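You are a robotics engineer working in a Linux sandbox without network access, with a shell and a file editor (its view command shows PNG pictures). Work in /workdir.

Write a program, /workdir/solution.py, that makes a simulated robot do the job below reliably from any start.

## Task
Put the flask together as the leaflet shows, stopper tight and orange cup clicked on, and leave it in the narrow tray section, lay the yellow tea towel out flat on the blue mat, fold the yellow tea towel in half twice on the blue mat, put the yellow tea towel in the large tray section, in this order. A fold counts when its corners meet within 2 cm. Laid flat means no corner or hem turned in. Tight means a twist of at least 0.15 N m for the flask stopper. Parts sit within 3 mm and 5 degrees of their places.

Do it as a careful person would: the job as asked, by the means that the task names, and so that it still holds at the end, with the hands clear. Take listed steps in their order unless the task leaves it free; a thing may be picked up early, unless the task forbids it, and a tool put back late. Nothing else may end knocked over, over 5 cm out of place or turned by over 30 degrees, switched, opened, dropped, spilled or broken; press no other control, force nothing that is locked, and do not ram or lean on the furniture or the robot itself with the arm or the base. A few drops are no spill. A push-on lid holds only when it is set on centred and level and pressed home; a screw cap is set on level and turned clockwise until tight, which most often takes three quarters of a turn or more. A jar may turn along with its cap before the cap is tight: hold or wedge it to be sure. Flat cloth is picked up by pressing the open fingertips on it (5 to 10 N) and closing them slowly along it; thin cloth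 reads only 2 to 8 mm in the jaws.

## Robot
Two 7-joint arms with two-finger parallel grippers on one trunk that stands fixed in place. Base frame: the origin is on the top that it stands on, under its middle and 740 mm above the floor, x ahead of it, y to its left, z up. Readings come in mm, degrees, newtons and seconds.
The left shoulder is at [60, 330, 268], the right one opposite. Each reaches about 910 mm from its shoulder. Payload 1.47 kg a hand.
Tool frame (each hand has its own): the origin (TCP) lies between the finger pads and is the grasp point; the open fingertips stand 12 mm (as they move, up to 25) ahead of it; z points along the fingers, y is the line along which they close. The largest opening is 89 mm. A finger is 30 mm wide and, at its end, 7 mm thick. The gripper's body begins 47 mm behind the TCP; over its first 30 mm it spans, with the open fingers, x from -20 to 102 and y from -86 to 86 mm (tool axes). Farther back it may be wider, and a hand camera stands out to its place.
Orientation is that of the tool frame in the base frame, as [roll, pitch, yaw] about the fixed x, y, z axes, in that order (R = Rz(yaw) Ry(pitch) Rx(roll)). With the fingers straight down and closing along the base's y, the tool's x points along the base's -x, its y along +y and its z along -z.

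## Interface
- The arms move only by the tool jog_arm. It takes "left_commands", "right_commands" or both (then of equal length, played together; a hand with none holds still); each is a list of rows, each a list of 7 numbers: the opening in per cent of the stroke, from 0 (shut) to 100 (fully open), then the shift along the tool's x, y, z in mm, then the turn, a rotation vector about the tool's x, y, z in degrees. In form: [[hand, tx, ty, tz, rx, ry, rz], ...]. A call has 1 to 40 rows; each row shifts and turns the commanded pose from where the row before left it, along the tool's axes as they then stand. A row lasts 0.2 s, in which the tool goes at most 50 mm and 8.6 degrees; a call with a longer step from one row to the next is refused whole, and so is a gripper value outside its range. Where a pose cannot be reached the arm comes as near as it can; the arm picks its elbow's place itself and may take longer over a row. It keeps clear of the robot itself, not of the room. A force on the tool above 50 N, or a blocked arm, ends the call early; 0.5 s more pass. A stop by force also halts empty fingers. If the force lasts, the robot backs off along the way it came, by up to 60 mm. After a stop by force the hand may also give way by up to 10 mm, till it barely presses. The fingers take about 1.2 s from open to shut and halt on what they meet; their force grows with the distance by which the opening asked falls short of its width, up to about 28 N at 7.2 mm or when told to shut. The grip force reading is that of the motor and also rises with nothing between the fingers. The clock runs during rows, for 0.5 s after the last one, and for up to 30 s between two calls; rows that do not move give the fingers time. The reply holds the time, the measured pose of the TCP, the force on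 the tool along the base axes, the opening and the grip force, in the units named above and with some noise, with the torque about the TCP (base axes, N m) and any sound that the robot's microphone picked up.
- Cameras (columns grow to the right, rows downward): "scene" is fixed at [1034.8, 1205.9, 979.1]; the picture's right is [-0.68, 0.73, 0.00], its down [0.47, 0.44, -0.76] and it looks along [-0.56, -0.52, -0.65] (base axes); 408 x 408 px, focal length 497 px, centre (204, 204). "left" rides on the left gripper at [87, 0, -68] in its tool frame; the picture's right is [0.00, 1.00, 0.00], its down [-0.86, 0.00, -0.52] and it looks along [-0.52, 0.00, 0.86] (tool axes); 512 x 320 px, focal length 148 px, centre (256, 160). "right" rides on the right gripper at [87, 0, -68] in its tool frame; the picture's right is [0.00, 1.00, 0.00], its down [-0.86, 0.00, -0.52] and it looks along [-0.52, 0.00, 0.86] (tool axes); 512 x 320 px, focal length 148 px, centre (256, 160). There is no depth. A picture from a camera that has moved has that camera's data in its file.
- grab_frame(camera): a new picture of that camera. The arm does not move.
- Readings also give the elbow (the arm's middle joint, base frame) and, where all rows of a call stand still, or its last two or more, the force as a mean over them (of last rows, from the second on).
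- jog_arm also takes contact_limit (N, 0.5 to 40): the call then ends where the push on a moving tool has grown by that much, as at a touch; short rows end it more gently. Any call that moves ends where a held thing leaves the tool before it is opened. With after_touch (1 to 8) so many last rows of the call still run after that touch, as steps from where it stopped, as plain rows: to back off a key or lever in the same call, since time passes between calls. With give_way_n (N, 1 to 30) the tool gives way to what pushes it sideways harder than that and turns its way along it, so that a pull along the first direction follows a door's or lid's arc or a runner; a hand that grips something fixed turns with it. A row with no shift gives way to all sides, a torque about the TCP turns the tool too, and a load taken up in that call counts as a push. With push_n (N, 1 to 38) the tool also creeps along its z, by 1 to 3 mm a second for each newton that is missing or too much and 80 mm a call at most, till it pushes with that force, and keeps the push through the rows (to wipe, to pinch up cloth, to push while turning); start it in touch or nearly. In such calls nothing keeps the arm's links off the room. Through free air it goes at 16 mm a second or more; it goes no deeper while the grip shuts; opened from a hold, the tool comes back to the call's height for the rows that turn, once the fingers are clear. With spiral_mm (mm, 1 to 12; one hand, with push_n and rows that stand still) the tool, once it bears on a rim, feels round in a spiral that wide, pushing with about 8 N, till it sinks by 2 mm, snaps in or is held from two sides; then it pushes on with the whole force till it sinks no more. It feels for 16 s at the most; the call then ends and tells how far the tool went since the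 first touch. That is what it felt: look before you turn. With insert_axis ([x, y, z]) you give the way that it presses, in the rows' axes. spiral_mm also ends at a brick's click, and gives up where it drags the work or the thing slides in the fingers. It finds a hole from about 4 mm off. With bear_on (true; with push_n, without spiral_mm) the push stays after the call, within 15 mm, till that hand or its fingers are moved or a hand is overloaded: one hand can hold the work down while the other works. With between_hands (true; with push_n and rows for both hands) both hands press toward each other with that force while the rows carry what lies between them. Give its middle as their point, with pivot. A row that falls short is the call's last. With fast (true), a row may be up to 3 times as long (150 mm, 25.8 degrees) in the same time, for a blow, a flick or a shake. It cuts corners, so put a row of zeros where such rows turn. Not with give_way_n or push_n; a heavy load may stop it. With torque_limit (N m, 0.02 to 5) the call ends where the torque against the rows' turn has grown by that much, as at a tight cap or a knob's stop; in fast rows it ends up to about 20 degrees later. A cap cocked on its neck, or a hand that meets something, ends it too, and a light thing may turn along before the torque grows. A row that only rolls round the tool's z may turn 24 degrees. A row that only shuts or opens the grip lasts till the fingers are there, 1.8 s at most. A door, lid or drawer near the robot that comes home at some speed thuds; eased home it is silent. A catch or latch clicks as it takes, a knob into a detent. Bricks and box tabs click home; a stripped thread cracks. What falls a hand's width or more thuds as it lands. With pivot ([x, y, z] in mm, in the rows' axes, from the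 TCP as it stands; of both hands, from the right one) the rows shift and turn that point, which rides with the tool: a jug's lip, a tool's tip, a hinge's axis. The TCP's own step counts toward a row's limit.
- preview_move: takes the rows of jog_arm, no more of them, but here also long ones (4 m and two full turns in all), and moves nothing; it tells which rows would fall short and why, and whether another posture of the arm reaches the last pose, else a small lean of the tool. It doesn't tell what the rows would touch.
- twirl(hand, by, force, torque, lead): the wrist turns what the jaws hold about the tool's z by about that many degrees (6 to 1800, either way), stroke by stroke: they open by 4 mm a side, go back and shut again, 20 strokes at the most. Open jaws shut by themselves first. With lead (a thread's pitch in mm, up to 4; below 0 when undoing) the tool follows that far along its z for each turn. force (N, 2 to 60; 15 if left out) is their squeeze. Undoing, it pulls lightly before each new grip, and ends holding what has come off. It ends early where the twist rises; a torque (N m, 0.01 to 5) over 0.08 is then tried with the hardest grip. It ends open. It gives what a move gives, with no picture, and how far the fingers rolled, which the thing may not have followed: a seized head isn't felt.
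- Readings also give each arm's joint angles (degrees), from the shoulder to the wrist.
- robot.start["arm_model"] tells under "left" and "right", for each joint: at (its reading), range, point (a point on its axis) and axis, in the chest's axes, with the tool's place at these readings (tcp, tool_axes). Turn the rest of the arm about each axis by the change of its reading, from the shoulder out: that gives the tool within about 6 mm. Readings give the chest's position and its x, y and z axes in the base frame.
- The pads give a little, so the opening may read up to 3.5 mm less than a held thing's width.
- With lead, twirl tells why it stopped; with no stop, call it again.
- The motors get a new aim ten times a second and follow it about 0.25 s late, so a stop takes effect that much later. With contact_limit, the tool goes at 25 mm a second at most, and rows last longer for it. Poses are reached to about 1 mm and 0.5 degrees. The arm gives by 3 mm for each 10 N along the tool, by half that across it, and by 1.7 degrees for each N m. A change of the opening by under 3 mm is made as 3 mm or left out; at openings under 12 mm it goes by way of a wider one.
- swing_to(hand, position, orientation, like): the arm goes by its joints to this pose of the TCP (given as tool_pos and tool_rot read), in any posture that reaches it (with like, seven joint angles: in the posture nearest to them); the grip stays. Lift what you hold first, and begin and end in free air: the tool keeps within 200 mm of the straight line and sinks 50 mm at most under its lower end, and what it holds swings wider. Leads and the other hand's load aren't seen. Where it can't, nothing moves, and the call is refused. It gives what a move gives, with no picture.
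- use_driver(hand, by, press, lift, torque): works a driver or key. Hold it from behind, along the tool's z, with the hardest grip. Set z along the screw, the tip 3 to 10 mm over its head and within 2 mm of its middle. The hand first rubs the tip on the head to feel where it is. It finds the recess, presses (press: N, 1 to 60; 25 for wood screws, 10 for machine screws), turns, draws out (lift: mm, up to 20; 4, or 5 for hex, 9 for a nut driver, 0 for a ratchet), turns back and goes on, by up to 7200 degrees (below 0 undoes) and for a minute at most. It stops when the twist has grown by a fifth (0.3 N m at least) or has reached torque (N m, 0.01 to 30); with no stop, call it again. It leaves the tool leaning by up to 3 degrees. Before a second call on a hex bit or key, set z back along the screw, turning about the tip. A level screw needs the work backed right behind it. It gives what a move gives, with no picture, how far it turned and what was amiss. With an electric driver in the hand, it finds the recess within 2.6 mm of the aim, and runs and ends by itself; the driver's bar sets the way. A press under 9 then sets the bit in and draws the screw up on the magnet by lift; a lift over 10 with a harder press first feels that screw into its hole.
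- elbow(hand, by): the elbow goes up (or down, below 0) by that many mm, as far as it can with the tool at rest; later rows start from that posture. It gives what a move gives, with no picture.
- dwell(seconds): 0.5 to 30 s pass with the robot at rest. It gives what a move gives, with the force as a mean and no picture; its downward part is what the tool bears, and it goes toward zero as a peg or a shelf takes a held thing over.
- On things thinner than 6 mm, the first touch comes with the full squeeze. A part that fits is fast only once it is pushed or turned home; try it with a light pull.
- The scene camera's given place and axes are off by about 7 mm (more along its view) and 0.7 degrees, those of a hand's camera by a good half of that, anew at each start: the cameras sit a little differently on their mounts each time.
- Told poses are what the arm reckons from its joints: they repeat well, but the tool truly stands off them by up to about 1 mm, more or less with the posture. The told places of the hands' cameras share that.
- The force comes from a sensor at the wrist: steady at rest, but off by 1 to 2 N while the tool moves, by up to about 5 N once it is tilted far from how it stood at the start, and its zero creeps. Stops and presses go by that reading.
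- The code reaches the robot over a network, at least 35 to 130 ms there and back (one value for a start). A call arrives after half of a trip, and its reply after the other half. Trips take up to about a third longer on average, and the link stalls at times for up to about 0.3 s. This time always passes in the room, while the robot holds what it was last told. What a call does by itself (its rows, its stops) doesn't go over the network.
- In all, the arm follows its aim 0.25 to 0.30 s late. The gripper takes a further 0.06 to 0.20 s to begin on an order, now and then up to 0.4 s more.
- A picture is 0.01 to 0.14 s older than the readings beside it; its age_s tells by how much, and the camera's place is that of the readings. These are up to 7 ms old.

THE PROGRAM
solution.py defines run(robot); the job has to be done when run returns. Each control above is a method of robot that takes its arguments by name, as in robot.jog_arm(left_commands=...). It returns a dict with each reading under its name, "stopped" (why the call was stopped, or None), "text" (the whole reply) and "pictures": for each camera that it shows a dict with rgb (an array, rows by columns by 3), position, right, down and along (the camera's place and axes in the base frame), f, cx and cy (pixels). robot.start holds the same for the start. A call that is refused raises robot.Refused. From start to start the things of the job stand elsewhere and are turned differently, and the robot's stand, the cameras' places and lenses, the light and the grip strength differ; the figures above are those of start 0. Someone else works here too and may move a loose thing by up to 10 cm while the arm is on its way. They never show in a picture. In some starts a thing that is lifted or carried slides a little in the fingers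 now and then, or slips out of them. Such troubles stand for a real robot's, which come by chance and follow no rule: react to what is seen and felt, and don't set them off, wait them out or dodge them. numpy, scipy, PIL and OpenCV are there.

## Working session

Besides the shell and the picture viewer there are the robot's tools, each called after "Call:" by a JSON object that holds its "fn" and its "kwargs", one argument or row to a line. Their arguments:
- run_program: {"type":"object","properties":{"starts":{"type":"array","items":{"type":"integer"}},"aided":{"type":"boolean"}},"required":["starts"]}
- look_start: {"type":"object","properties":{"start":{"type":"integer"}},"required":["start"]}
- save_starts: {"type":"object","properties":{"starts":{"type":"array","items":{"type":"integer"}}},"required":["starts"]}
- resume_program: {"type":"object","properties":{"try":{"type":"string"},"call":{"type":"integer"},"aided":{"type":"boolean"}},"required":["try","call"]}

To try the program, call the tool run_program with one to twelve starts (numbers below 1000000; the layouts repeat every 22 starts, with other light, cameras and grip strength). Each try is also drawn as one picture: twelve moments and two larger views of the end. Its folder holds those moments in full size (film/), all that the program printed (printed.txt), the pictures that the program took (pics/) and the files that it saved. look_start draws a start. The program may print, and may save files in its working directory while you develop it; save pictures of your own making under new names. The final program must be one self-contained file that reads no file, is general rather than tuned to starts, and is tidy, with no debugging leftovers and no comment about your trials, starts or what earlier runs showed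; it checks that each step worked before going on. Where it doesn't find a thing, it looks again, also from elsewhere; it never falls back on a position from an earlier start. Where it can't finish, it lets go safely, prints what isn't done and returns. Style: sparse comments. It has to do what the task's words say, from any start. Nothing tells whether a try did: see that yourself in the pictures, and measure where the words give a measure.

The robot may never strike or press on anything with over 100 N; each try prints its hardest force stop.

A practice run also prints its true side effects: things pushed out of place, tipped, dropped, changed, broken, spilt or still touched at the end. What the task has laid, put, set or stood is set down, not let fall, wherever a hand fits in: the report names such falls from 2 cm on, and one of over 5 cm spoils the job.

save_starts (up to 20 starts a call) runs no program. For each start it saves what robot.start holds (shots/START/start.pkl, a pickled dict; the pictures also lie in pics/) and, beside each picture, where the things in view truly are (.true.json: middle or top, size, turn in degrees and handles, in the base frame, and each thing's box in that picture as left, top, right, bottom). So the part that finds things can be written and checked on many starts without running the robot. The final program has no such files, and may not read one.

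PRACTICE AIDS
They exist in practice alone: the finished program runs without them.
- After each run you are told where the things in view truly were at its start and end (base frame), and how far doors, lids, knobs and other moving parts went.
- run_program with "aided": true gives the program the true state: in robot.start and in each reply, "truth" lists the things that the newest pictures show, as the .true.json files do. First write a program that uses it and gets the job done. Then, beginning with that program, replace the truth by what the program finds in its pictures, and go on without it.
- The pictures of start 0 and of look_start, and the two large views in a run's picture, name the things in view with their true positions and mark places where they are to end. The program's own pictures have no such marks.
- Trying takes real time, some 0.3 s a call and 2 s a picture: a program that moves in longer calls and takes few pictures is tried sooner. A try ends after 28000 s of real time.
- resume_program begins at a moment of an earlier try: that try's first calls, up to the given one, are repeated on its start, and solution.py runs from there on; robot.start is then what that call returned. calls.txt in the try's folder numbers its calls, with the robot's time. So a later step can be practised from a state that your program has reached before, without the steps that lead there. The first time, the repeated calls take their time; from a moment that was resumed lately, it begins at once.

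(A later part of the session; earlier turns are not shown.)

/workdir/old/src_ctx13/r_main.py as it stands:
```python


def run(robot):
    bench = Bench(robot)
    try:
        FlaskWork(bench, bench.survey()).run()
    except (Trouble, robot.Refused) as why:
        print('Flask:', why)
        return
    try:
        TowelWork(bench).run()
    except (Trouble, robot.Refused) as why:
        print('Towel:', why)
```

```bash
cd /workdir; cat src/a_head.py src/b_motion.py
```

```text
"""Assemble a flask, then spread, fold and stow a tea towel, with two arms."""
from contextlib import suppress
from itertools import product
from typing import Callable, NamedTuple

import cv2
import numpy as np
from scipy import ndimage, optimize
from scipy.spatial.transform import Rotation

BOTH = LEFT, RIGHT = 'left', 'right'
UP = np.array([0.0, 0.0, 1.0])


class Trouble(Exception):
    pass


# ---------------------------------------------------------------- geometry

def unit(v):
    v = np.asarray(v, float)
    return v / (np.linalg.norm(v) + 1e-12)


def dist(a, b):
    return float(np.linalg.norm(np.asarray(a, float) - np.asarray(b, float)))


def at(xy, z):
    return np.array([xy[0], xy[1], z], float)


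def heading(v):
    return float(np.degrees(np.arctan2(v[1], v[0])))


def direction(angle):
    return np.array([np.cos(np.radians(angle)), np.sin(np.radians(angle))])


def wrap(angle, period=360.0):
    return (angle + period / 2) % period - period / 2


def turn(rotvec):
    return Rotation.from_rotvec(rotvec, degrees=True).as_matrix()


def rotvec(matrix):
    return Rotation.from_matrix(matrix).as_rotvec(degrees=True)


def frame(z, x):
    z = unit(z)
    x = unit(np.asarray(x, float) - z * np.dot(x, z))
    return np.column_stack([x, np.cross(z, x), z])


def down(yaw, lean=0.0, toward=0.0):
    """Fingers down, camera on the side `yaw`, tips leaning by `lean` to the side `toward`."""
    return turn(at(direction(toward - 90), 0) * lean) @ frame(-UP, at(direction(yaw), 0))


# ---------------------------------------------------------------- arms

ELBOW_LIMIT = -105      # the elbows keep ahead of this x, clear of the window
LEANS = range(-40, 41, 8)


class Chain:
    """Kinematics of one arm in the base frame."""

    def __init__(self, model, chest):
        self.zero = np.array(model['at'], float)
        self.range = np.array(model['range'], float)
        self.points = np.array(model['point'], float) + chest
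        self.axes = np.array([unit(a) for a in model['axis']])
        self.tcp = np.array(model['tcp'], float) + chest
        self.tool = Rotation.from_matrix(np.array(model['tool_axes'], float).T).as_matrix()
        self.base = self.points[0, :2]
        self.sense = np.sign(self.axes[0, 2])

    def forward(self, q):
        rot, shift = np.eye(3), np.zeros(3)
        points, axes = [], []
        steps = Rotation.from_rotvec(self.axes * (q - self.zero)[:, None], degrees=True).as_matrix()
        for point, axis, step in zip(self.points, self.axes, steps):
            points.append(rot @ point + shift)
            axes.append(rot @ axis)
            shift = shift + rot @ (point - step @ point)
            rot = rot @ step
        return rot @ self.tcp + shift, rot @ self.tool, np.array(points), np.array(axes)

    def inverse(self, pos, rot):
        """Joint angles for a pose with the elbow up, or None when it is not within easy reach."""
        wrist = pos - 200 * rot[:, 2]
        q = np.array([self.sense * heading(wrist[:2] - self.base), 0, 0, 110, 0, 70, 0], float)
        free = [0, 1, 3, 4, 5, 6]
        for count in range(60):
            p, r, points, axes = self.forward(q)
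            if count == 0:
                x = r.T @ rot[:, 0]
                q[6] = heading(x) * np.sign(axes[6] @ r[:, 2])
                continue
            error = np.r_[pos - p, 200 * np.radians(rotvec(rot @ r.T))]
            if np.linalg.norm(error) < 0.5:
                q[6] = wrap(q[6])
                inside = (q > self.range[:, 0] + 6) & (q < self.range[:, 1] - 6)
                return q if inside.all() and q[3] > 30 and points[3, 0] > ELBOW_LIMIT else None
            jac = np.vstack([np.cross(axes, p - points).T, 200 * axes.T])[:, free]
            step = np.degrees(np.linalg.solve(jac.T @ jac + 100 * np.eye(6), jac.T @ error))
            q[free] += step * min(1.0, 20 / np.abs(step).max())
        return None

    def roll_between(self, q0, q1):
        rots = [self.forward(q0 + (q1 - q0) * s)[1] for s in np.linspace(0, 1, 9)]
        return sum(rotvec(a.T @ b)[2] for a, b in zip(rots, rots[1:]))


class Arms:
    """Moves the hands to poses given in the base frame."""

    def __init__(self, robot):
        self.robot = robot
        self.state = robot.start
        chest = np.array(robot.start['chest position'], float)
        self.chain = {h: Chain(robot.start['arm_model'][h], chest) for h in (LEFT, RIGHT)} \
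            if 'arm_model' in robot.start else load_chains()
        self.grip = {h: self.percent(self.width(h)) if self.width(h) > 9 else 0.0 for h in (LEFT, RIGHT)}
        self.aim = {h: (self.pos(h), self.rot(h)) for h in (LEFT, RIGHT)}

    def pos(self, hand):
        return np.array(self.state[hand + '_tool_pos'], float)

    def rot(self, hand):
        return Rotation.from_euler('xyz', self.state[hand + '_tool_rot'], degrees=True).as_matrix()

    def joints(self, hand):
        return np.array(self.state[hand + '_joint angles'], float)

    def width(self, hand):
        return float(self.state[hand + '_grip_width'])

    def force(self, hand):
        return np.array(self.state[hand + '_force'], float)

    def outward(self, hand, xy):
        return heading(np.asarray(xy)[:2] - self.chain[hand].base)

    @staticmethod
    def percent(width):
        return float(np.clip(width / 0.89, 0, 100))

    def call(self, name, aims=None, **args):
        """Call the robot, and keep track of the poses that the next rows start from."""
        self.state = getattr(self.robot, name)(**args)
        trace(self, name, args)
        for hand, aim in (aims or {}).items():
            near = aim and dist(aim[0], self.pos(hand)) < 3 and np.abs(rotvec(aim[1].T @ self.rot(hand))).max() < 2
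            self.aim[hand] = aim if near and not self.state['stopped'] else (self.pos(hand), self.rot(hand))
        return self.state

    def jog(self, rows, aims=None, **options):
        commands = {h + '_commands': [[float(v) for v in row] for row in r] for h, r in rows.items()}
        return self.call('jog_arm', aims or dict.fromkeys(rows), **commands, **options)

    def still(self, hand, count=1):
        return [[self.grip[hand], 0, 0, 0, 0, 0, 0]] * count

    def set_grip(self, widths):
        for hand, width in widths.items():
            self.grip[hand] = self.percent(width)
        return self.jog({h: self.still(h) for h in widths}, {h: self.aim[h] for h in widths})

    def leg(self, hand, start, goal, joints, around):
        """A function from 0..1 to poses, the number of rows it needs, and the joints at its end."""
        (p0, r0), (p1, r1) = start, goal
        chain = self.chain[hand]
        swing = np.cross(UP, r0.T @ r1[:, 2])
        swing = unit(swing) * np.degrees(np.arctan2(np.linalg.norm(swing), r0[:, 2] @ r1[:, 2]))
        roll = rotvec((r0 @ turn(swing)).T @ r1)[2]
        if around or abs(roll) > 20:
            end = chain.inverse(p1, r1)
            if end is not None:
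                roll += 360 * round((chain.roll_between(joints, end) - roll) / 360)
                joints = end
        a, b = p0[:2] - chain.base, p1[:2] - chain.base

        def pose(s):
            p = p0 + (p1 - p0) * s
            if around:
                radius = np.linalg.norm(a) * (1 - s) + np.linalg.norm(b) * s
                p[:2] = chain.base + radius * direction(heading(a) * (1 - s) + heading(b) * s)
            return p, r0 @ turn(swing * s) @ turn(UP * roll * s)

        marks = [pose(s)[0] for s in np.linspace(0, 1, 9)]
        length = 8 * max(dist(u, v) for u, v in zip(marks, marks[1:]))
        return pose, length, np.hypot(np.linalg.norm(swing), roll), joints

    def move(self, ways, step=45.0, around=False, hold=0, **options):
        """Lead each hand through its list of (position, orientation); the hands keep in step."""
        poses = {h: [self.aim[h]] for h in ways}
        joints = {h: self.joints(h) for h in ways}
        for goals in zip(*ways.values()):
            legs, count = {}, 1
            for hand, (p, r) in zip(ways, goals):
                start = poses[hand][-1]
                goal = np.asarray(p, float), start[1] if r is None else r
                legs[hand], length, angle, joints[hand] = self.leg(hand, start, goal, joints[hand], around)
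                count = max(count, int(np.ceil(length / step)), int(np.ceil(angle / 8.2)))
            for hand in ways:
                poses[hand] += [legs[hand](i / count) for i in range(1, count + 1)]
        rows = {h: [[self.grip[h], *(r0.T @ (p1 - p0)), *rotvec(r0.T @ r1)]
                    for (p0, r0), (p1, r1) in zip(way, way[1:])] + self.still(h, hold)
                for h, way in poses.items()}
        for first in range(0, len(rows[next(iter(rows))]), 40):
            aims = {h: way[:first + 41][-1] for h, way in poses.items()}
            self.jog({h: r[first:first + 40] for h, r in rows.items()}, aims, **options)
            if self.state['stopped']:
                return False
        return all(dist(self.pos(h), poses[h][-1][0]) < 8 for h in ways)

    def go(self, hand, pos, rot=None, **options):
        return self.move({hand: [(pos, rot)]}, **options)

    def rise(self, hand, z):
        if self.pos(hand)[2] < z - 3:
            self.go(hand, at(self.aim[hand][0], z))

    def swing(self, hand, pos, rot):
        """Go by the joints to a pose, ending with the elbow up."""
        pos = np.asarray(pos, float)
        like = self.chain[hand].inverse(pos, rot)
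        if like is None:
            raise Trouble(f'the {hand} hand does not reach {pos.round()}')
        pitch = -np.arcsin(np.clip(rot[2, 0], -1, 1))
        yaw = np.arctan2(rot[1, 0], rot[0, 0]) if np.hypot(*rot[:2, 0]) > 1e-6 else 0.0
        rest = (turn(UP * np.degrees(yaw)) @ turn([0, np.degrees(pitch), 0])).T @ rot
        angles = np.degrees([np.arctan2(rest[2, 1], rest[1, 1]), pitch, yaw])
        self.call('swing_to', {hand: (pos, rot)}, hand=hand, position=pos.tolist(), orientation=angles.tolist(),
                  like=like.tolist())

    def tidy(self, hand):
        """Bring a drifted elbow back up."""
        if abs(self.joints(hand)[2]) > 25 or self.state[hand + '_elbow'][0] < ELBOW_LIMIT:
            self.call('elbow', {hand: self.aim[hand]}, hand=hand, by=150)

    def travel(self, hand, pos, rot, over):
        """Go to a pose, crossing the table no lower than `over`."""
        if dist(self.pos(hand)[:2], pos[:2]) < 20:
            over = 0
        self.rise(hand, over)
        self.swing(hand, at(pos, max(over, pos[2])), rot)
        if over > pos[2]:
            self.go(hand, pos, hold=1)

    def reach(self, hand, tips, yaw, twists=(0,)):
        """A pose with the shut fingertips at a point, closing level, leaning as little as the reach allows."""
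        for lean, twist in sorted(product(LEANS, twists), key=lambda c: 2 * abs(c[0]) + abs(c[1])):
            pose = tips_at(tips, down(yaw + twist, lean, yaw + twist))
            if self.chain[hand].inverse(*pose) is not None:
                return pose
        raise Trouble(f'the {hand} hand does not reach {np.round(tips)}')

    def shift(self, hands, *steps, **options):
        """Move hands by steps from where they truly are, which after a push is not where they were sent."""
        self.move({h: [(self.pos(h) + s, None) for s in np.cumsum(steps, axis=0)] for h in hands}, **options)
        self.aim.update({h: (self.pos(h), self.rot(h)) for h in hands})

    def feel(self, hand, z, limit=3, step=5):
        """Go straight down to z, or to the first touch; tell whether there was one."""
        self.go(hand, at(self.aim[hand][0], z), step=step, contact_limit=limit)
        return bool(self.state['stopped'])

    def push(self, hand, force, **options):
        return self.jog({hand: self.still(hand, 5)}, push_n=force, **options)

    def tips(self, hand):
        return self.pos(hand) + self.rot(hand)[:, 2] * fingers(self.width(hand))

    def picture(self, camera):
        reply = self.robot.grab_frame(camera=camera)
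        record(self, camera, reply)
        return reply['pictures'][camera]


def fingers(width):
    """How far the fingertips stand ahead of the TCP at an opening."""
    return float(np.interp(width, [25, 40, 58, 75, 89], [25, 24, 21, 17, 12]))


def tips_at(point, rot):
    return np.asarray(point, float) - rot[:, 2] * fingers(0), rot
```

```bash
cd /workdir; cat src/c_view.py src/d_things.py
```

```text
# ---------------------------------------------------------------- pictures

class Lens:
    """What has been learnt about one hand camera: its mounting error and its colour cast."""

    def __init__(self):
        self.mount = np.zeros(6)
        self.gain = np.ones(3)


class View:
    """A picture with its pinhole camera."""

    def __init__(self, picture, lens):
        self.lens = lens
        self.rgb = np.asarray(picture['rgb'], np.float32)
        self.told_origin = np.array(picture['position'], float)
        self.told_axes = np.array([picture['right'], picture['down'], picture['along']], float)
        self.f = float(picture['f'])
        self.centre = np.array([picture['cx'], picture['cy']], float) - 0.5

    def pose(self):
        return self.told_origin + self.lens.mount[:3] @ self.told_axes, turn(self.lens.mount[3:]) @ self.told_axes

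    def project(self, points):
        origin, axes = self.pose()
        local = (np.asarray(points, float) - origin) @ axes.T
        return self.centre + self.f * local[..., :2] / np.maximum(local[..., 2:], 1e-3)

    def on_plane(self, pixels, z):
        origin, axes = self.pose()
        flat = (np.asarray(pixels, float) - self.centre) / self.f
        ray = np.concatenate([flat, np.ones_like(flat[..., :1])], -1) @ axes
        return origin + ray * (z - origin[2]) / ray[..., 2:]

    def sample(self, points):
        """Balanced colours at a 2-d array of points, and which points are seen past the gripper."""
        pixels = self.project(points).astype(np.float32)
        colours = cv2.remap(self.rgb, pixels[..., 0], pixels[..., 1], cv2.INTER_LINEAR,
                            borderMode=cv2.BORDER_REPLICATE)
        across, below = np.moveaxis(np.abs(pixels - (self.centre[0], 0)), -1, 0)
        slope = (below - self.centre[1]) / self.f
        gripper = (slope > 0.11) & (across / self.f < 0.42 + 1.15 * slope)
        seen = (across < self.centre[0] - 1) & (pixels[..., 1] > 1) & (slope < 0.72) & ~gripper
        return (colours + 6) * self.lens.gain, seen


class Grid:
    """A level raster of points in the base frame."""

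    def __init__(self, low, high, cell):
        self.low, self.cell = np.array(low[:2], float), cell
        self.xy = np.stack(np.meshgrid(*[np.arange(a, b, cell) for a, b in zip(self.low, high)], indexing='ij'), -1)

    def points(self, z):
        return np.dstack([self.xy, np.full(self.xy.shape[:2], float(z))])

    def place(self, index):
        return self.low + self.cell * np.asarray(index, float)

    def within(self, xy, radius):
        return np.linalg.norm(self.xy - np.asarray(xy)[:2], axis=-1) < radius

    def outline(self, mask):
        """The boundary of the largest patch of a mask, in mm."""
        contours = cv2.findContours(mask.astype(np.uint8), cv2.RETR_EXTERNAL, cv2.CHAIN_APPROX_NONE)[0]
        if not contours:
            return np.zeros((0, 2))
        return self.place(max(contours, key=cv2.contourArea)[:, 0, ::-1])


TABLE = Grid((60, -60), (540, 980), 2.0)


def chroma(colours):
    """Red over blue and red over green, as logarithms."""
    logs = np.log(colours)
    return logs[..., 0] - logs[..., 2], logs[..., 0] - logs[..., 1]


def disc(radius):
    return cv2.getStructuringElement(cv2.MORPH_ELLIPSE, (2 * radius + 1, 2 * radius + 1))


def morph(mask, operation, radius):
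    return cv2.morphologyEx(mask.astype(np.uint8), operation, disc(radius)) > 0


class Box:
    """A rectangle on the table; its first side runs nearest to the x axis."""

    def __init__(self, centre, size, yaw):
        self.centre, self.size, self.yaw = np.array(centre, float), np.array(size, float), float(yaw)
        self.axes = np.array([direction(yaw), direction(yaw + 90)])

    @classmethod
    def around(cls, points):
        centre, size, yaw = cv2.minAreaRect(np.asarray(points, np.float32))
        quarters = round(yaw / 90)
        return cls(centre, size[::-1] if quarters % 2 else size, yaw - 90 * quarters)

    def local(self, xy):
        return (np.asarray(xy)[..., :2] - self.centre) @ self.axes.T

    def world(self, local):
        return self.centre + np.asarray(local, float) @ self.axes

    def outside(self, xy):
        return np.max(np.abs(self.local(xy)) - self.size / 2, axis=-1)

    def corner(self, signs):
        return self.world(self.size / 2 * signs)


def balance(views):
    """Set the camera's gains so that the commonest near-grey, the table top, comes out grey."""
    tints = []
    for view in views:
        colours, seen = view.sample(TABLE.points(0))
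        tints.append(np.dstack(chroma(cv2.blur(colours, (5, 5))))[seen])
    counts, warm, red = np.histogram2d(*np.concatenate(tints).T, bins=60, range=[(-0.3, 0.3)] * 2)
    i, j = np.unravel_index(np.argmax(ndimage.gaussian_filter(counts, 1.5)), counts.shape)
    gain = np.array([0, red[j] + 0.005, warm[i] + 0.005])
    views[0].lens.gain *= np.exp(gain - gain.mean())


def vote(views, test, z=0, grid=TABLE):
    """For each cell, the share of the views seeing it whose colour there passes a test."""
    passed, seen_by = 0, 0
    for view in views:
        colours, seen = view.sample(grid.points(z))
        passed = passed + (seen & test(*chroma(cv2.blur(colours, (3, 3)))))
        seen_by = seen_by + seen
    return passed / np.maximum(seen_by, 1)


def is_yellow(warm, red):
    return (warm > 0.55) & (red < 0.42 * warm) & (red > 0)


MAT_SIZE = np.array([400.0, 510.0])


def rough_mat(views):
    """The blue patch, at the degree of blueness that gives it the mat's size."""
    towel, boxes = vote(views, is_yellow) > 0.3, []
    for level in np.arange(0.12, 0.4, 0.04):
        blue = vote(views, lambda warm, red: (warm < -level) & (warm < red - level / 2)) > 0.4
        mask = morph(blue | towel, cv2.MORPH_CLOSE, 5) & (TABLE.xy[..., 0] < 490)
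        outline = TABLE.outline(morph(mask, cv2.MORPH_OPEN, 20))
        if len(outline) > 400:
            boxes.append(Box.around(outline))
    mat = min(boxes, key=lambda box: dist(box.size, MAT_SIZE + 10), default=None)
    if mat is None or dist(mat.size, MAT_SIZE) > 50:
        raise Trouble('the mat is not in sight')
    return mat


def mat_edges(view, mat, reach):
    """Pixels where blue meets grey along the mat's sides, each with its axis and side."""
    found = []
    steps = np.linspace(-reach, reach, 41)
    for axis, side in ((0, 1), (0, -1), (1, 1), (1, -1)):
        along = np.arange(-mat.size[1 - axis] / 2 + 15, mat.size[1 - axis] / 2 - 15, 2.0)
        local = np.zeros((len(along), len(steps), 2))
        local[..., axis] = side * (mat.size[axis] / 2 + steps)
        local[..., 1 - axis] = along[:, None]
        points = np.dstack([mat.world(local), np.ones(local.shape[:2])])
        colours, seen = view.sample(points)
        colours = ndimage.uniform_filter1d(colours, 7, axis=0)
        warm, red = chroma(colours)
        for row in range(3, len(along) - 3, 5):
            inner, outer = np.median(warm[row, :8]), np.median(warm[row, -8:])
            if not seen[row].all() or inner > outer - 0.22 or abs(outer) > 0.2 or np.abs(red[row, -8:]).max() > 0.11:
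                continue
            if warm[row].max() > outer + 0.12 or np.ptp(np.log(colours[row, -8:, 1])) > 0.2:
                continue
            level = colours[row, :, 2] - colours[row, :, 0]
            step = np.argmin(np.convolve(level, [1] * 4 + [-1] * 4, 'valid')[4:-4]) + 8
            high, low = level[step - 8:step - 4].mean(), level[step + 4:step + 8].mean()
            if high - low > 6:
                place = step - 4.5 + np.sum((level[step - 4:step + 4] - low) / (high - low))
                point = points[row, 0] + (points[row, 1] - points[row, 0]) * place
                found.append([*view.project(point), axis, side])
    return np.array(found).reshape(-1, 4)


def calibrate(views, mat, learn_mat):
    """Fit the camera's mounting, and the mat if asked, so that the mat's sides agree in all views."""
    lens = views[0].lens
    for reach in (30, 14, 10):
        edges = [mat_edges(view, mat, reach) for view in views]
        known = np.r_[mat.centre, mat.size, mat.yaw]

        def misfit(guess):
            lens.mount = guess[:6]
            box = Box(guess[6:8], guess[8:10], guess[10])
            errors = [guess[:3] / 8, guess[3:6] / 0.8, (guess[6:] - known) * (0.02 if learn_mat else 50)]
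            for view, found in zip(views, edges):
                points = view.on_plane(found[:, :2], 1)
                axis = found[:, 2].astype(int)
                gap = box.local(points)[np.arange(len(axis)), axis] * found[:, 3] - box.size[axis] / 2
                errors.append(gap * 300 / np.linalg.norm(points - view.told_origin, axis=1))
            return np.concatenate(errors)

        fit = optimize.least_squares(misfit, np.r_[lens.mount, known], loss='soft_l1', f_scale=0.7, diff_step=None)
        lens.mount = fit.x[:6]
        mat = Box(fit.x[6:8], fit.x[8:10], fit.x[10])
        log('calib', reach, [len(e) for e in edges], lens.mount.round(2), fit.x[6:].round(1), np.median(np.abs(fit.fun)).round(2))
    return mat


# ---------------------------------------------------------------- flask parts and tray

class Part(NamedTuple):
    """An upright round part, in mm."""
    name: str
    tinted: Callable
    width: float
    height: float
    rims: tuple         # radii of the circles that its top shows
    depth: float        # how far down the fingertips take it
    set_on: float       # its top above the flask's foot when it is let go
    home: float         # its top above the flask's foot when it is in place


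def is_grey(warm, red):
    return (np.abs(warm) < 0.35) & (np.abs(red) < 0.2)


def is_green(warm, red):
    return (red < -0.2) & (warm > red)


def is_orange(warm, red):
    return (red > 0.15) & (red > 0.45 * warm)


BODY = Part('flask body', is_green, 58, 136, (12.5, 15.5), 56, 136, 136)
STRAINER = Part('strainer', is_grey, 22, 42, (9.0, 11.3), 18, 156, 146)
STOPPER = Part('stopper', is_grey, 39, 31, (18.5,), 22, 156, 149)
WHITE_CUP = Part('white cup', is_grey, 47, 40, (22.0,), 26, 157, 157)
ORANGE_CUP = Part('orange cup', is_orange, 58, 52, (27.5,), 32, 169, 164)
FLASK = ORANGE_CUP._replace(name='flask', height=164, depth=56)
PARTS = BODY, ORANGE_CUP, WHITE_CUP, STOPPER, STRAINER


def roundness(view, grid, z, radius, width):
    """How well the edges seen at height z run along a circle about each cell (-1 to 1), and where it is seen."""
    colours, seen = view.sample(grid.points(z))
    logs = cv2.GaussianBlur(np.log(colours), (0, 0), 0.7 * width / grid.cell)
    dx, dy = np.gradient(logs, grid.cell, axis=(0, 1))
    weight = seen / ((dx * dx + dy * dy).sum(2) + (0.06 / width) ** 2)
    steps = np.arange(-int((radius + 3 * width) / grid.cell), int((radius + 3 * width) / grid.cell) + 1) * grid.cell
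    x, y = np.meshgrid(steps, steps, indexing='ij')
    ring = np.exp(-0.5 * ((np.hypot(x, y) - radius) / width) ** 2)
    ring /= ring.sum()
    angle = 2 * np.arctan2(y, x)
    score = (cv2.filter2D((dx * dx - dy * dy).sum(2) * weight, -1, ring * np.cos(angle))
             + cv2.filter2D(2 * (dx * dy).sum(2) * weight, -1, ring * np.sin(angle)))
    return score, cv2.filter2D(seen.astype(float), -1, ring)


def peak(grid, score):
    i, j = np.unravel_index(np.argmax(score), score.shape)
    near = score[max(i - 1, 0):i + 2, max(j - 1, 0):j + 2]
    shift = np.zeros(2)
    if near.shape == (3, 3):
        for axis, (a, b, c) in enumerate((near[:, 1], near[1, :])):
            shift[axis] = 0.5 * (a - c) / min(a - 2 * b + c, -1e-9)
    return grid.place((i, j) + shift), float(score[i, j])


def part_map(views, part, grid):
    rim = np.mean(part.rims)
    scores, seen = zip(*[roundness(view, grid, part.height, rim, 1.6) for view in views])
    score = sum(scores) / np.maximum(sum(seen), 1.5)
    tint = vote(views, part.tinted, 0.3 * part.height if part is BODY else part.height, grid)
    tint = ndimage.uniform_filter(tint, int(1.3 * rim / grid.cell))
    return score * np.clip(tint / 0.5, 0.2, 1)


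def find_parts(views, parts, taken=()):
    """Where each part most likely stands; `taken` lists (place, radius) where none can be."""
    places, taken = {}, list(taken)
    for part in parts:
        score = part_map(views, part, TABLE)
        for xy, radius in taken:
            score[TABLE.within(xy, radius + part.width / 2 - 4)] = 0
        xy, best = peak(TABLE, score)
        log('part', part.name, xy.round(1), round(best, 2))
        if best > 0.3:
            places[part] = xy
            taken.append((xy, part.width / 2))
    return places


def find_top(view, part, near, z):
    """The middle of a part's top circle close to a guess, or None."""
    grid = Grid(near - 60, near + 60, 0.6)
    score = np.mean([roundness(view, grid, z, rim, 0.8)[0] for rim in part.rims], axis=0)
    xy, best = peak(grid, np.where(grid.within(near, 12), score, 0))
    log('top', part.name, xy.round(1), round(best, 2))
    return xy if best > 0.3 and dist(xy, near) < 11 else None


TRAY_SIZE, TRAY_HEIGHT, TRAY_FLOOR = np.array([345.0, 220.0]), 28, 6
NARROW_AT, DIVIDER_AT, LARGE_AT = -127, -85, 42


def is_brown(warm, red):
    return (warm > 0.2) & (red > 0.1) & (red > 0.42 * warm)


def large_section(tray):
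    return Box(tray.world((LARGE_AT, 0)), (248, 208), tray.yaw)


def find_tray(views, earlier=None):
    """The tray, turned so that its first axis runs from the narrow section to the large one."""
    brown = np.minimum(vote(views, is_brown, 0), vote(views, is_brown, TRAY_HEIGHT))
    mask = ndimage.binary_fill_holes(morph(morph(brown > 0.7, cv2.MORPH_OPEN, 1), cv2.MORPH_CLOSE, 6))
    outline = TABLE.outline(morph(mask, cv2.MORPH_OPEN, 25))
    if len(outline) < 300:
        raise Trouble('the tray is not in sight')
    rough = Box.around(outline)
    tray = Box(rough.centre, TRAY_SIZE, rough.yaw + (0 if rough.size[0] > rough.size[1] else 90))
    if earlier:     # the flask may hide the narrow end
        tray = Box(tray.centre, TRAY_SIZE, earlier.yaw + wrap(tray.yaw - earlier.yaw, 180))
        along = tray.local(outline)[:, 0]
        tray.centre += tray.axes[0] * (along.max() - TRAY_SIZE[0] / 2)
        outline = outline[along > along.max() - 220]

    def misfit(pose):
        return Box(pose[:2], TRAY_SIZE - 3, pose[2]).outside(outline)

    fit = optimize.least_squares(misfit, np.r_[tray.centre, tray.yaw], loss='cauchy')
    log('tray', fit.x.round(1), np.percentile(np.abs(fit.fun), 80).round(1))
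    if np.percentile(np.abs(fit.fun), 80) > 9:
        raise Trouble('the tray is partly hidden')
    trays = [Box(fit.x[:2], TRAY_SIZE, fit.x[2] + flip) for flip in (0, 180)]
    return trays[0] if earlier else max(trays, key=lambda tray: divider_contrast(views, tray))


def divider_contrast(views, tray):
    local = Grid((DIVIDER_AT - 20, -80), (DIVIDER_AT + 20, 80), 2.0)
    points = np.dstack([tray.world(local.xy), local.points(TRAY_HEIGHT)[..., 2]])
    spreads = [np.ptp(np.log(colours).mean((1, 2))) for colours, seen in (view.sample(points) for view in views)
               if seen.all()]
    return float(np.mean(spreads)) if spreads else 0.0
```

```bash
cd /workdir; cat src/e_cloth.py src/f_bench.py src/r_main.py src/x1.py src/z_dev.py
```

```text
# ---------------------------------------------------------------- the towel in pictures

TOWEL = np.array([292.0, 434.0])
CORNERS = list(product((-1, 1), repeat=2))


def is_cream(warm, red):
    return (warm > 0.1) & (red < 0.42 * warm + 0.03) & (red > -0.05)


def towel_mask(view, mat, z=3):
    colours, seen = view.sample(TABLE.points(z))
    warm, red = chroma(colours)
    seen &= (TABLE.xy[..., 0] < mat.corner((1, 0))[0] + 55) & (TABLE.xy[..., 1] < 925)
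    yellow = morph(is_yellow(warm, red) & seen, cv2.MORPH_OPEN, 1)
    pale = is_cream(warm, red) | ((mat.outside(TABLE.xy) < -6) & (warm > -0.07) & (red > -0.13))
    near = morph(yellow, cv2.MORPH_DILATE, 12)
    mask = morph(morph(yellow, cv2.MORPH_CLOSE, 4) | (pale & near & seen), cv2.MORPH_OPEN, 1)
    return largest_patch(mask, yellow)


def largest_patch(mask, weight):
    labels, count = ndimage.label(mask)
    sizes = ndimage.sum(weight, labels, range(1, count + 2))
    return ndimage.binary_fill_holes(labels == 1 + np.argmax(sizes))


class Shape:
    """The towel's silhouette."""

    def __init__(self, grid, mask):
        self.mask, self.cells, self.outline = mask, grid.xy[mask], grid.outline(mask)
        self.area = len(self.cells) * grid.cell ** 2
        if self.area < 4000:
            raise Trouble('the towel is not in sight')
        self.centre, self.box = self.cells.mean(0), Box.around(self.outline)

    def farthest(self, xy):
        return self.outline[np.argmax(np.linalg.norm(self.outline - xy, axis=1))]

    def extreme(self, toward):
        return self.outline[np.argmax(self.outline @ np.asarray(toward, float))]

    def corner(self, signs):
        """The cloth's corner that belongs to a corner of its box."""
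        return self.extreme(np.asarray(signs) @ self.box.axes)


class Heap(Shape):
    """The towel in any state, roughly, from one view."""

    def __init__(self, view, mat, z=3):
        super().__init__(TABLE, towel_mask(view, mat, z))
        self.view, self.z = view, z

    def looks_like(self, size):
        return (np.abs(self.box.size - size - 6).max() < 22 and self.area > 0.93 * size.prod()
                and abs(self.box.yaw) < 10)

    def inward(self, xy, radius=55):
        """The direction from a point of the outline into the cloth."""
        return unit(self.cells[np.linalg.norm(self.cells - xy, axis=1) < radius].mean(0) - xy)

    def inner_spot(self, toward, allowed):
        """A place to one side that lies so far inside the outline that a pinch there gets the top layer alone."""
        depth = np.minimum(ndimage.distance_transform_edt(self.mask) * TABLE.cell, 48)
        return peak(TABLE, (depth + 0.02 * TABLE.xy @ toward + 50) * (allowed & self.mask))[0]

    def corners(self, radius=60, sharpest=0.42):
        """Points of the outline with little cloth about them."""
        kernel = disc(round(radius / TABLE.cell)).astype(np.float32)
        cover = cv2.filter2D(self.mask.astype(np.float32), -1, kernel / kernel.sum(), borderType=cv2.BORDER_CONSTANT)
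        cover = cover[tuple(np.round((self.outline - TABLE.low) / TABLE.cell).astype(int).T)]
        found = []
        for i in np.argsort(cover):
            if cover[i] < sharpest and all(dist(self.outline[i], xy) > 1.5 * radius for xy in found):
                found.append(self.outline[i])
        return found

    def runs_along(self, xy, angle, radius=45):
        """How well the checks on top at a place run along and across a heading, from -1 to 1."""
        grid = Grid(xy - radius, xy + radius, 2.0)
        warm = cv2.GaussianBlur(chroma(self.view.sample(grid.points(self.z))[0])[0], (0, 0), 1)
        dx, dy = np.gradient(warm)
        weight = (dx * dx + dy * dy) * grid.within(xy, radius)
        return float(np.average(np.cos(4 * (np.arctan2(dy, dx) - np.radians(angle))), weights=weight + 1e-12))


class Sheet(Shape):
    """The flat or folded towel, to the millimetre, each part from the view most nearly above it."""

    def __init__(self, views, rough, z):
        grid = Grid(rough.centre - rough.size / 2 - 45, rough.centre + rough.size / 2 + 45, 1.0)
        colours, seen = zip(*[view.sample(grid.points(z)) for view in views])
        away = [np.linalg.norm(grid.xy - view.told_origin[:2], axis=-1) + 1e3 * ~s for view, s in zip(views, seen)]
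        lit = [self.bright(c) for c in colours]
        nearest = np.argmin(away, axis=0)
        mask = morph(np.choose(nearest, lit) & (rough.outside(grid.xy) < 12), cv2.MORPH_OPEN, 2)
        super().__init__(grid, largest_patch(mask, mask))
        self.spans = [self.spans_along(axis) for axis in np.argsort(self.box.size)]
        inside = morph(self.mask, cv2.MORPH_ERODE, 6)
        self.flaps = float(np.choose(nearest, [self.slant(c, inside & s) for c, s in zip(colours, seen)]).max())

    @staticmethod
    def bright(colours):
        """Yellow and cream are equally bright in red, and far brighter than the mat or the tray."""
        light, (warm, red) = colours[..., 0], chroma(cv2.blur(colours, (3, 3)))
        nearby = ndimage.maximum_filter(ndimage.uniform_filter(light, 7), 31)
        usual = np.average(light, weights=is_yellow(warm, red) + 1e-9)
        brown = (red > 0.43 * warm) & (warm > 0.15) & (light < 0.97 * usual)
        return (light > 0.64 * nearby) & (light > 0.5 * usual) & ((warm > 0.1) | (light > 0.85 * nearby)) & ~brown

    def spans_along(self, axis):
        """The least and the greatest extent of the cloth along an axis of its box."""
        along, stations = self.box.local(self.cells).T[[axis, 1 - axis]]
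        reach = self.box.size[1 - axis] / 2 - 16
        extents = [np.ptp(along[np.abs(stations - s) < 2]) + 1 for s in np.linspace(-reach, reach, 60)]
        return min(extents), max(extents)

    def slant(self, colours, inside):
        """How strongly edges run askew to the checks, as they do round a flap."""
        gradient = np.stack(np.gradient(cv2.GaussianBlur(np.log(colours), (0, 0), 1.2), axis=(0, 1)), -1)
        gradient = gradient @ self.box.axes.T
        askew = ndimage.gaussian_filter(gradient.prod(-1).sum(-1) * inside, 6)
        return np.abs(askew) / np.average(np.square(gradient).sum((-2, -1)), weights=inside + 1e-9)

    def square_corner(self, signs):
        """Where the two hems that run toward a corner of the box would meet."""
        local = self.box.local(self.outline) * signs
        short = self.box.size / 2 - local
        meet = self.box.size / 2
        for axis in (0, 1):
            on_hem = (short[:, axis] < 40) & (short[:, 1 - axis] > 45) & (short[:, 1 - axis] < 100)
            if on_hem.any():
                meet[axis] = np.median(local[on_hem, axis])
        return self.box.world(meet * signs)

    def gap(self, signs):
        """How much cloth is missing at a corner."""
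        return float((self.square_corner(signs) - self.corner(signs)) @ unit(np.asarray(signs) @ self.box.axes))

    def fits(self, widths, lengths):
        """Whether the cloth keeps within a range of widths and a range of lengths."""
        return all(low <= least and most <= high for (least, most), (low, high) in zip(self.spans, (widths, lengths)))

    def is_flat(self, slack):
        """A turned hem shortens the towel across it, a turned corner along its diagonal."""
        diagonal = min(dist(self.corner((-1, side)), self.corner((1, -side))) for side in (-1, 1))
        return (self.fits(*np.add.outer(TOWEL, (-slack, 16))) and diagonal > np.hypot(*TOWEL) - slack - 3
                and max(self.gap(c) for c in CORNERS) < slack + 3 and self.flaps < 0.115 * slack)

    def is_strip(self):
        """Halves that miss each other make the strip wider by half of what they miss."""
        return self.fits((130, 158), (410, 450)) and max(self.gap((1, side)) for side in (-1, 1)) < 12 and self.flaps < 1.6

    def is_packet(self, corner, slack):
        signs = np.sign(self.box.local(corner))
        return self.fits((130, 159), (202, 228)) and self.gap(signs) < 10 and self.flaps < 0.115 * slack


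# ---------------------------------------------------------------- the work place

PARK = at((330, -120), 300), down(50)
LEFT_VIEWS = [((330, 600, 260), 90), ((350, 620, 260), 0), ((330, 600, 240), -90), ((345, 380, 360), 0)]
RIGHT_VIEWS = [((350, 130, 240), 90), ((350, 130, 300), 0), ((380, 100, 200), -70)]


class Bench:
    """The arms with their cameras, and where the mat and the tray are."""

    def __init__(self, robot):
        self.arms = Arms(robot)
        self.lens = {LEFT: Lens(), RIGHT: Lens(), "scene": Lens()}
        self.mat = self.tray = None

    def look(self, hand):
        return View(self.arms.picture(hand), self.lens[hand])

    def tour(self, hand, poses, shift=(0, 0, 0)):
        views = []
        for pos, yaw in poses:
            self.arms.rise(hand, 240 if self.arms.pos(hand)[0] > 200 else 330)
            self.arms.swing(hand, np.add(pos, shift), down(yaw))
            views.append(self.look(hand))
        return views

    def park(self):
        self.arms.rise(RIGHT, 170)
        self.arms.swing(RIGHT, *PARK)

    def survey(self):
        """Look the table over with both hands and true up their cameras; gives the left hand's views."""
        views = self.tour(LEFT, LEFT_VIEWS[:2])
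        others = self.tour(RIGHT, RIGHT_VIEWS)
        self.park()
        views += self.tour(LEFT, LEFT_VIEWS[2:])
        close = self.tour(LEFT, [((400, 400, 180), 130)])
        balance(views)
        balance(others)
        for shift in (30, -40, 40), (-30, 40, 80), None:
            try:
                self.mat = calibrate(views + close, rough_mat(views), learn_mat=True)
                self.tray = find_tray(views)
                break
            except Trouble:
                if shift is None:
                    raise
                views = self.tour(LEFT, LEFT_VIEWS, shift)
        calibrate(others, self.mat, learn_mat=False)
        return views

    def check_tray(self):
        """Look whether the tray has been moved; a new place counts once two looks agree on it."""
        places = [self.tray]
        for attempt in range(4):
            try:
                tray = find_tray(self.tour(LEFT, LEFT_VIEWS[:2], shift=(0, 60 - 30 * attempt, 15 * attempt)), self.tray)
            except Trouble:
                continue
            for place in places:
                if dist(tray.centre, place.centre) < 12 and abs(wrap(tray.yaw - place.yaw)) < 6:
                    self.tray = place
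                    return
            places.append(tray)

    def let_go(self):
        """Set down whatever the left hand holds, open both hands and draw them back."""
        arms = self.arms
        if arms.grip[LEFT] == 0 and arms.width(LEFT) > 1:
            arms.feel(LEFT, 30, 4)
        for hand in BOTH:
            arms.set_grip({hand: min(arms.width(hand) + 30, 89)})
            arms.shift([hand], -80 * arms.rot(hand)[:, 2], UP * 100, step=25)


def run(robot):
    bench = Bench(robot)
    undone = 'the flask is not together and in the tray, and the towel is not laid out, folded and stowed'
    try:
        FlaskWork(bench, bench.survey()).run()
        undone = 'the towel is not folded and in the tray'
        TowelWork(bench).run()
    except (Trouble, robot.Refused) as why:
        print(f'Not finished: {undone} ({why}).')
        with suppress(robot.Refused):
            bench.let_go()


PATIENCE = 1e9
def run(robot):
    BUDGET[0] = 3300
    bench = Bench(robot)
    try:
        FlaskWork(bench, bench.survey()).run()
    except (Trouble, robot.Refused) as why:
        print('Flask:', why)
        return
    while time.time() - T0 < BUDGET[0] - 700:
        try:
            TowelWork(bench).run()
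            log('DONE', round(mismatch()))
        except (Trouble, robot.Refused) as why:
            print('Towel:', why)
            break
        except TimeUp:
            break

# ---- dev only
import time, pickle
T0 = time.time()
import os
LOG = open('trace.txt', 'a')
START = int(os.getcwd().split('start')[-1].split('_')[0]) if 'start' in os.getcwd() else 0
BUDGET = [1e9]
class TimeUp(BaseException): pass
def log(*a):
    print(*a, file=LOG, flush=True)
    if a[0] in ('length', 'STAGE spread', 'LAY') and time.time() - T0 > BUDGET[0] + (200 if a[0] == 'LAY' else 0): raise TimeUp
def load_chains():
    s = pickle.load(open('/workdir/shots/1/start.pkl', 'rb'))
    return {h: Chain(s['arm_model'][h], np.array(s['chest position'])) for h in (LEFT, RIGHT)}
NCALL = [0]
def trace(arms, name, args):
    s = arms.state
    NCALL[0] += 1
    hands = [h for h in (LEFT, RIGHT) if h + '_commands' in args or args.get('hand') == h] or [LEFT, RIGHT]
    known = ('t:', 'left_', 'right_', 'chest', 'left joints allow', 'right joints allow', 'stops so far', 'hardest press', 'the left forearm leant XX')
    extra = [l for l in s['text'].split('\n') if not l.startswith(known)]
    opts = {k: v for k, v in args.items() if not k.endswith('_commands') and k not in ('hand', 'position', 'orientation', 'like')}
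    line = '  [%d|%.1f|%.0f] %s %s' % (NCALL[0], s['t'], time.time() - T0, name, opts or '')
    for h in hands:
        line += ' %s p%s r%s F%s M%s w%.1f g%.0f q%s' % (h[0].upper(), s[h + '_tool_pos'], [round(v) for v in s[h + '_tool_rot']], s[h + '_force'], s[h + '_moment'], s[h + '_grip_width'], s[h + '_grasp_force'], [round(v) for v in s[h + '_joint angles']])
    log(line.replace(', ', ','), [e[:150] for e in extra] or '')

TRUTH = {}
NPIC = [0]
def record(arms, camera, reply, tag=''):
    seen = {t['name']: t for t in reply.get('truth', [])}
    TRUTH.update(seen)
    arms.truth = TRUTH
    os.makedirs('data', exist_ok=True)
    NPIC[0] += 1
    NCALL[0] += 1
    keep = {k: v for k, v in reply.items() if k not in ('pictures', 'text', 'truth')}
    pickle.dump(dict(camera=camera, picture=reply['pictures'][camera], truth=dict(TRUTH), seen=list(seen), state=keep), open('data/%03d.pkl' % NPIC[0], 'wb'))
    log('  PIC', NPIC[0], camera, 'call', NCALL[0])
TNAME = {'strainer': 'tea strainer', 'stopper': 'flask stopper', 'flask': 'orange cup'}
def tr(part):
    t = TRUTH.get(TNAME.get(part.name, part.name))
    if t: log('   TRUTH', part.name, t['centre'], t['tilt'], t['yaw'], t['foot_top_z'])
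def tw():
    t = TRUTH.get('yellow tea towel')
    if t:
        c = np.array(t['own_corners'])
        log('   TOWEL', [[int(v) for v in k] for k in c], t['lies_open'], t['top_z'], 'd', [round(dist(c[i, :2], c[j, :2])) for i in range(4) for j in range(i)])
def near_corner(xy):
    t = TRUTH.get('yellow tea towel')
    if not t: return None
    d = [dist(c[:2], xy) for c in t['own_corners']]
    return 'c%d@%d' % (np.argmin(d), min(d))

def restore(bench, run):
    """Calibration of an earlier try, for resumed runs."""
    cache = f'/workdir/runs/{run}/bench.pkl'
    if not os.path.exists(cache):
        ds = [pickle.load(open(f'/workdir/runs/{run}/data/{k:03d}.pkl', 'rb')) for k in range(1, 9)]
        vs = [View(d['picture'], bench.lens[d['camera']]) for d in ds]
        views, others = vs[:2] + vs[5:7], vs[2:5]
        balance(views); balance(others)
        mat = calibrate(views + vs[7:], rough_mat(views), True)
        calibrate(others, mat, False)
        tray = find_tray(views)
        pickle.dump(({h: (l.mount, l.gain) for h, l in bench.lens.items()}, (mat.centre, mat.size, mat.yaw), (tray.centre, tray.size, tray.yaw)), open(cache, 'wb'))
    lens, mat, tray = pickle.load(open(cache, 'rb'))
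    for h, (m, g) in lens.items():
        bench.lens[h].mount, bench.lens[h].gain = m, g
    bench.mat, bench.tray = Box(*mat), Box(*tray)

def claim():
    """A running number, so that calls made together can try different things."""
    n = 0
    while True:
        try:
            os.mkdir(f'/workdir/viz/claim{n}')
            log('VARIANT', n, time.strftime('%H:%M:%S'))
            return n
        except FileExistsError:
            n += 1

def mismatch():
    c = TRUTH['yellow tea towel']['own_corners']
    return max(dist(a[:2], b[:2]) for a in c for b in c)

def describe(s):
    log('sheet', s.box.centre.round(), 'w %d %d l %d %d flaps %.2f gaps %s diag %s' % (*s.spans[0], *s.spans[1], s.flaps, [round(s.gap(c)) for c in CORNERS], [round(dist(s.corner((-1, k)), s.corner((1, -k)))) for k in (-1, 1)]))
```

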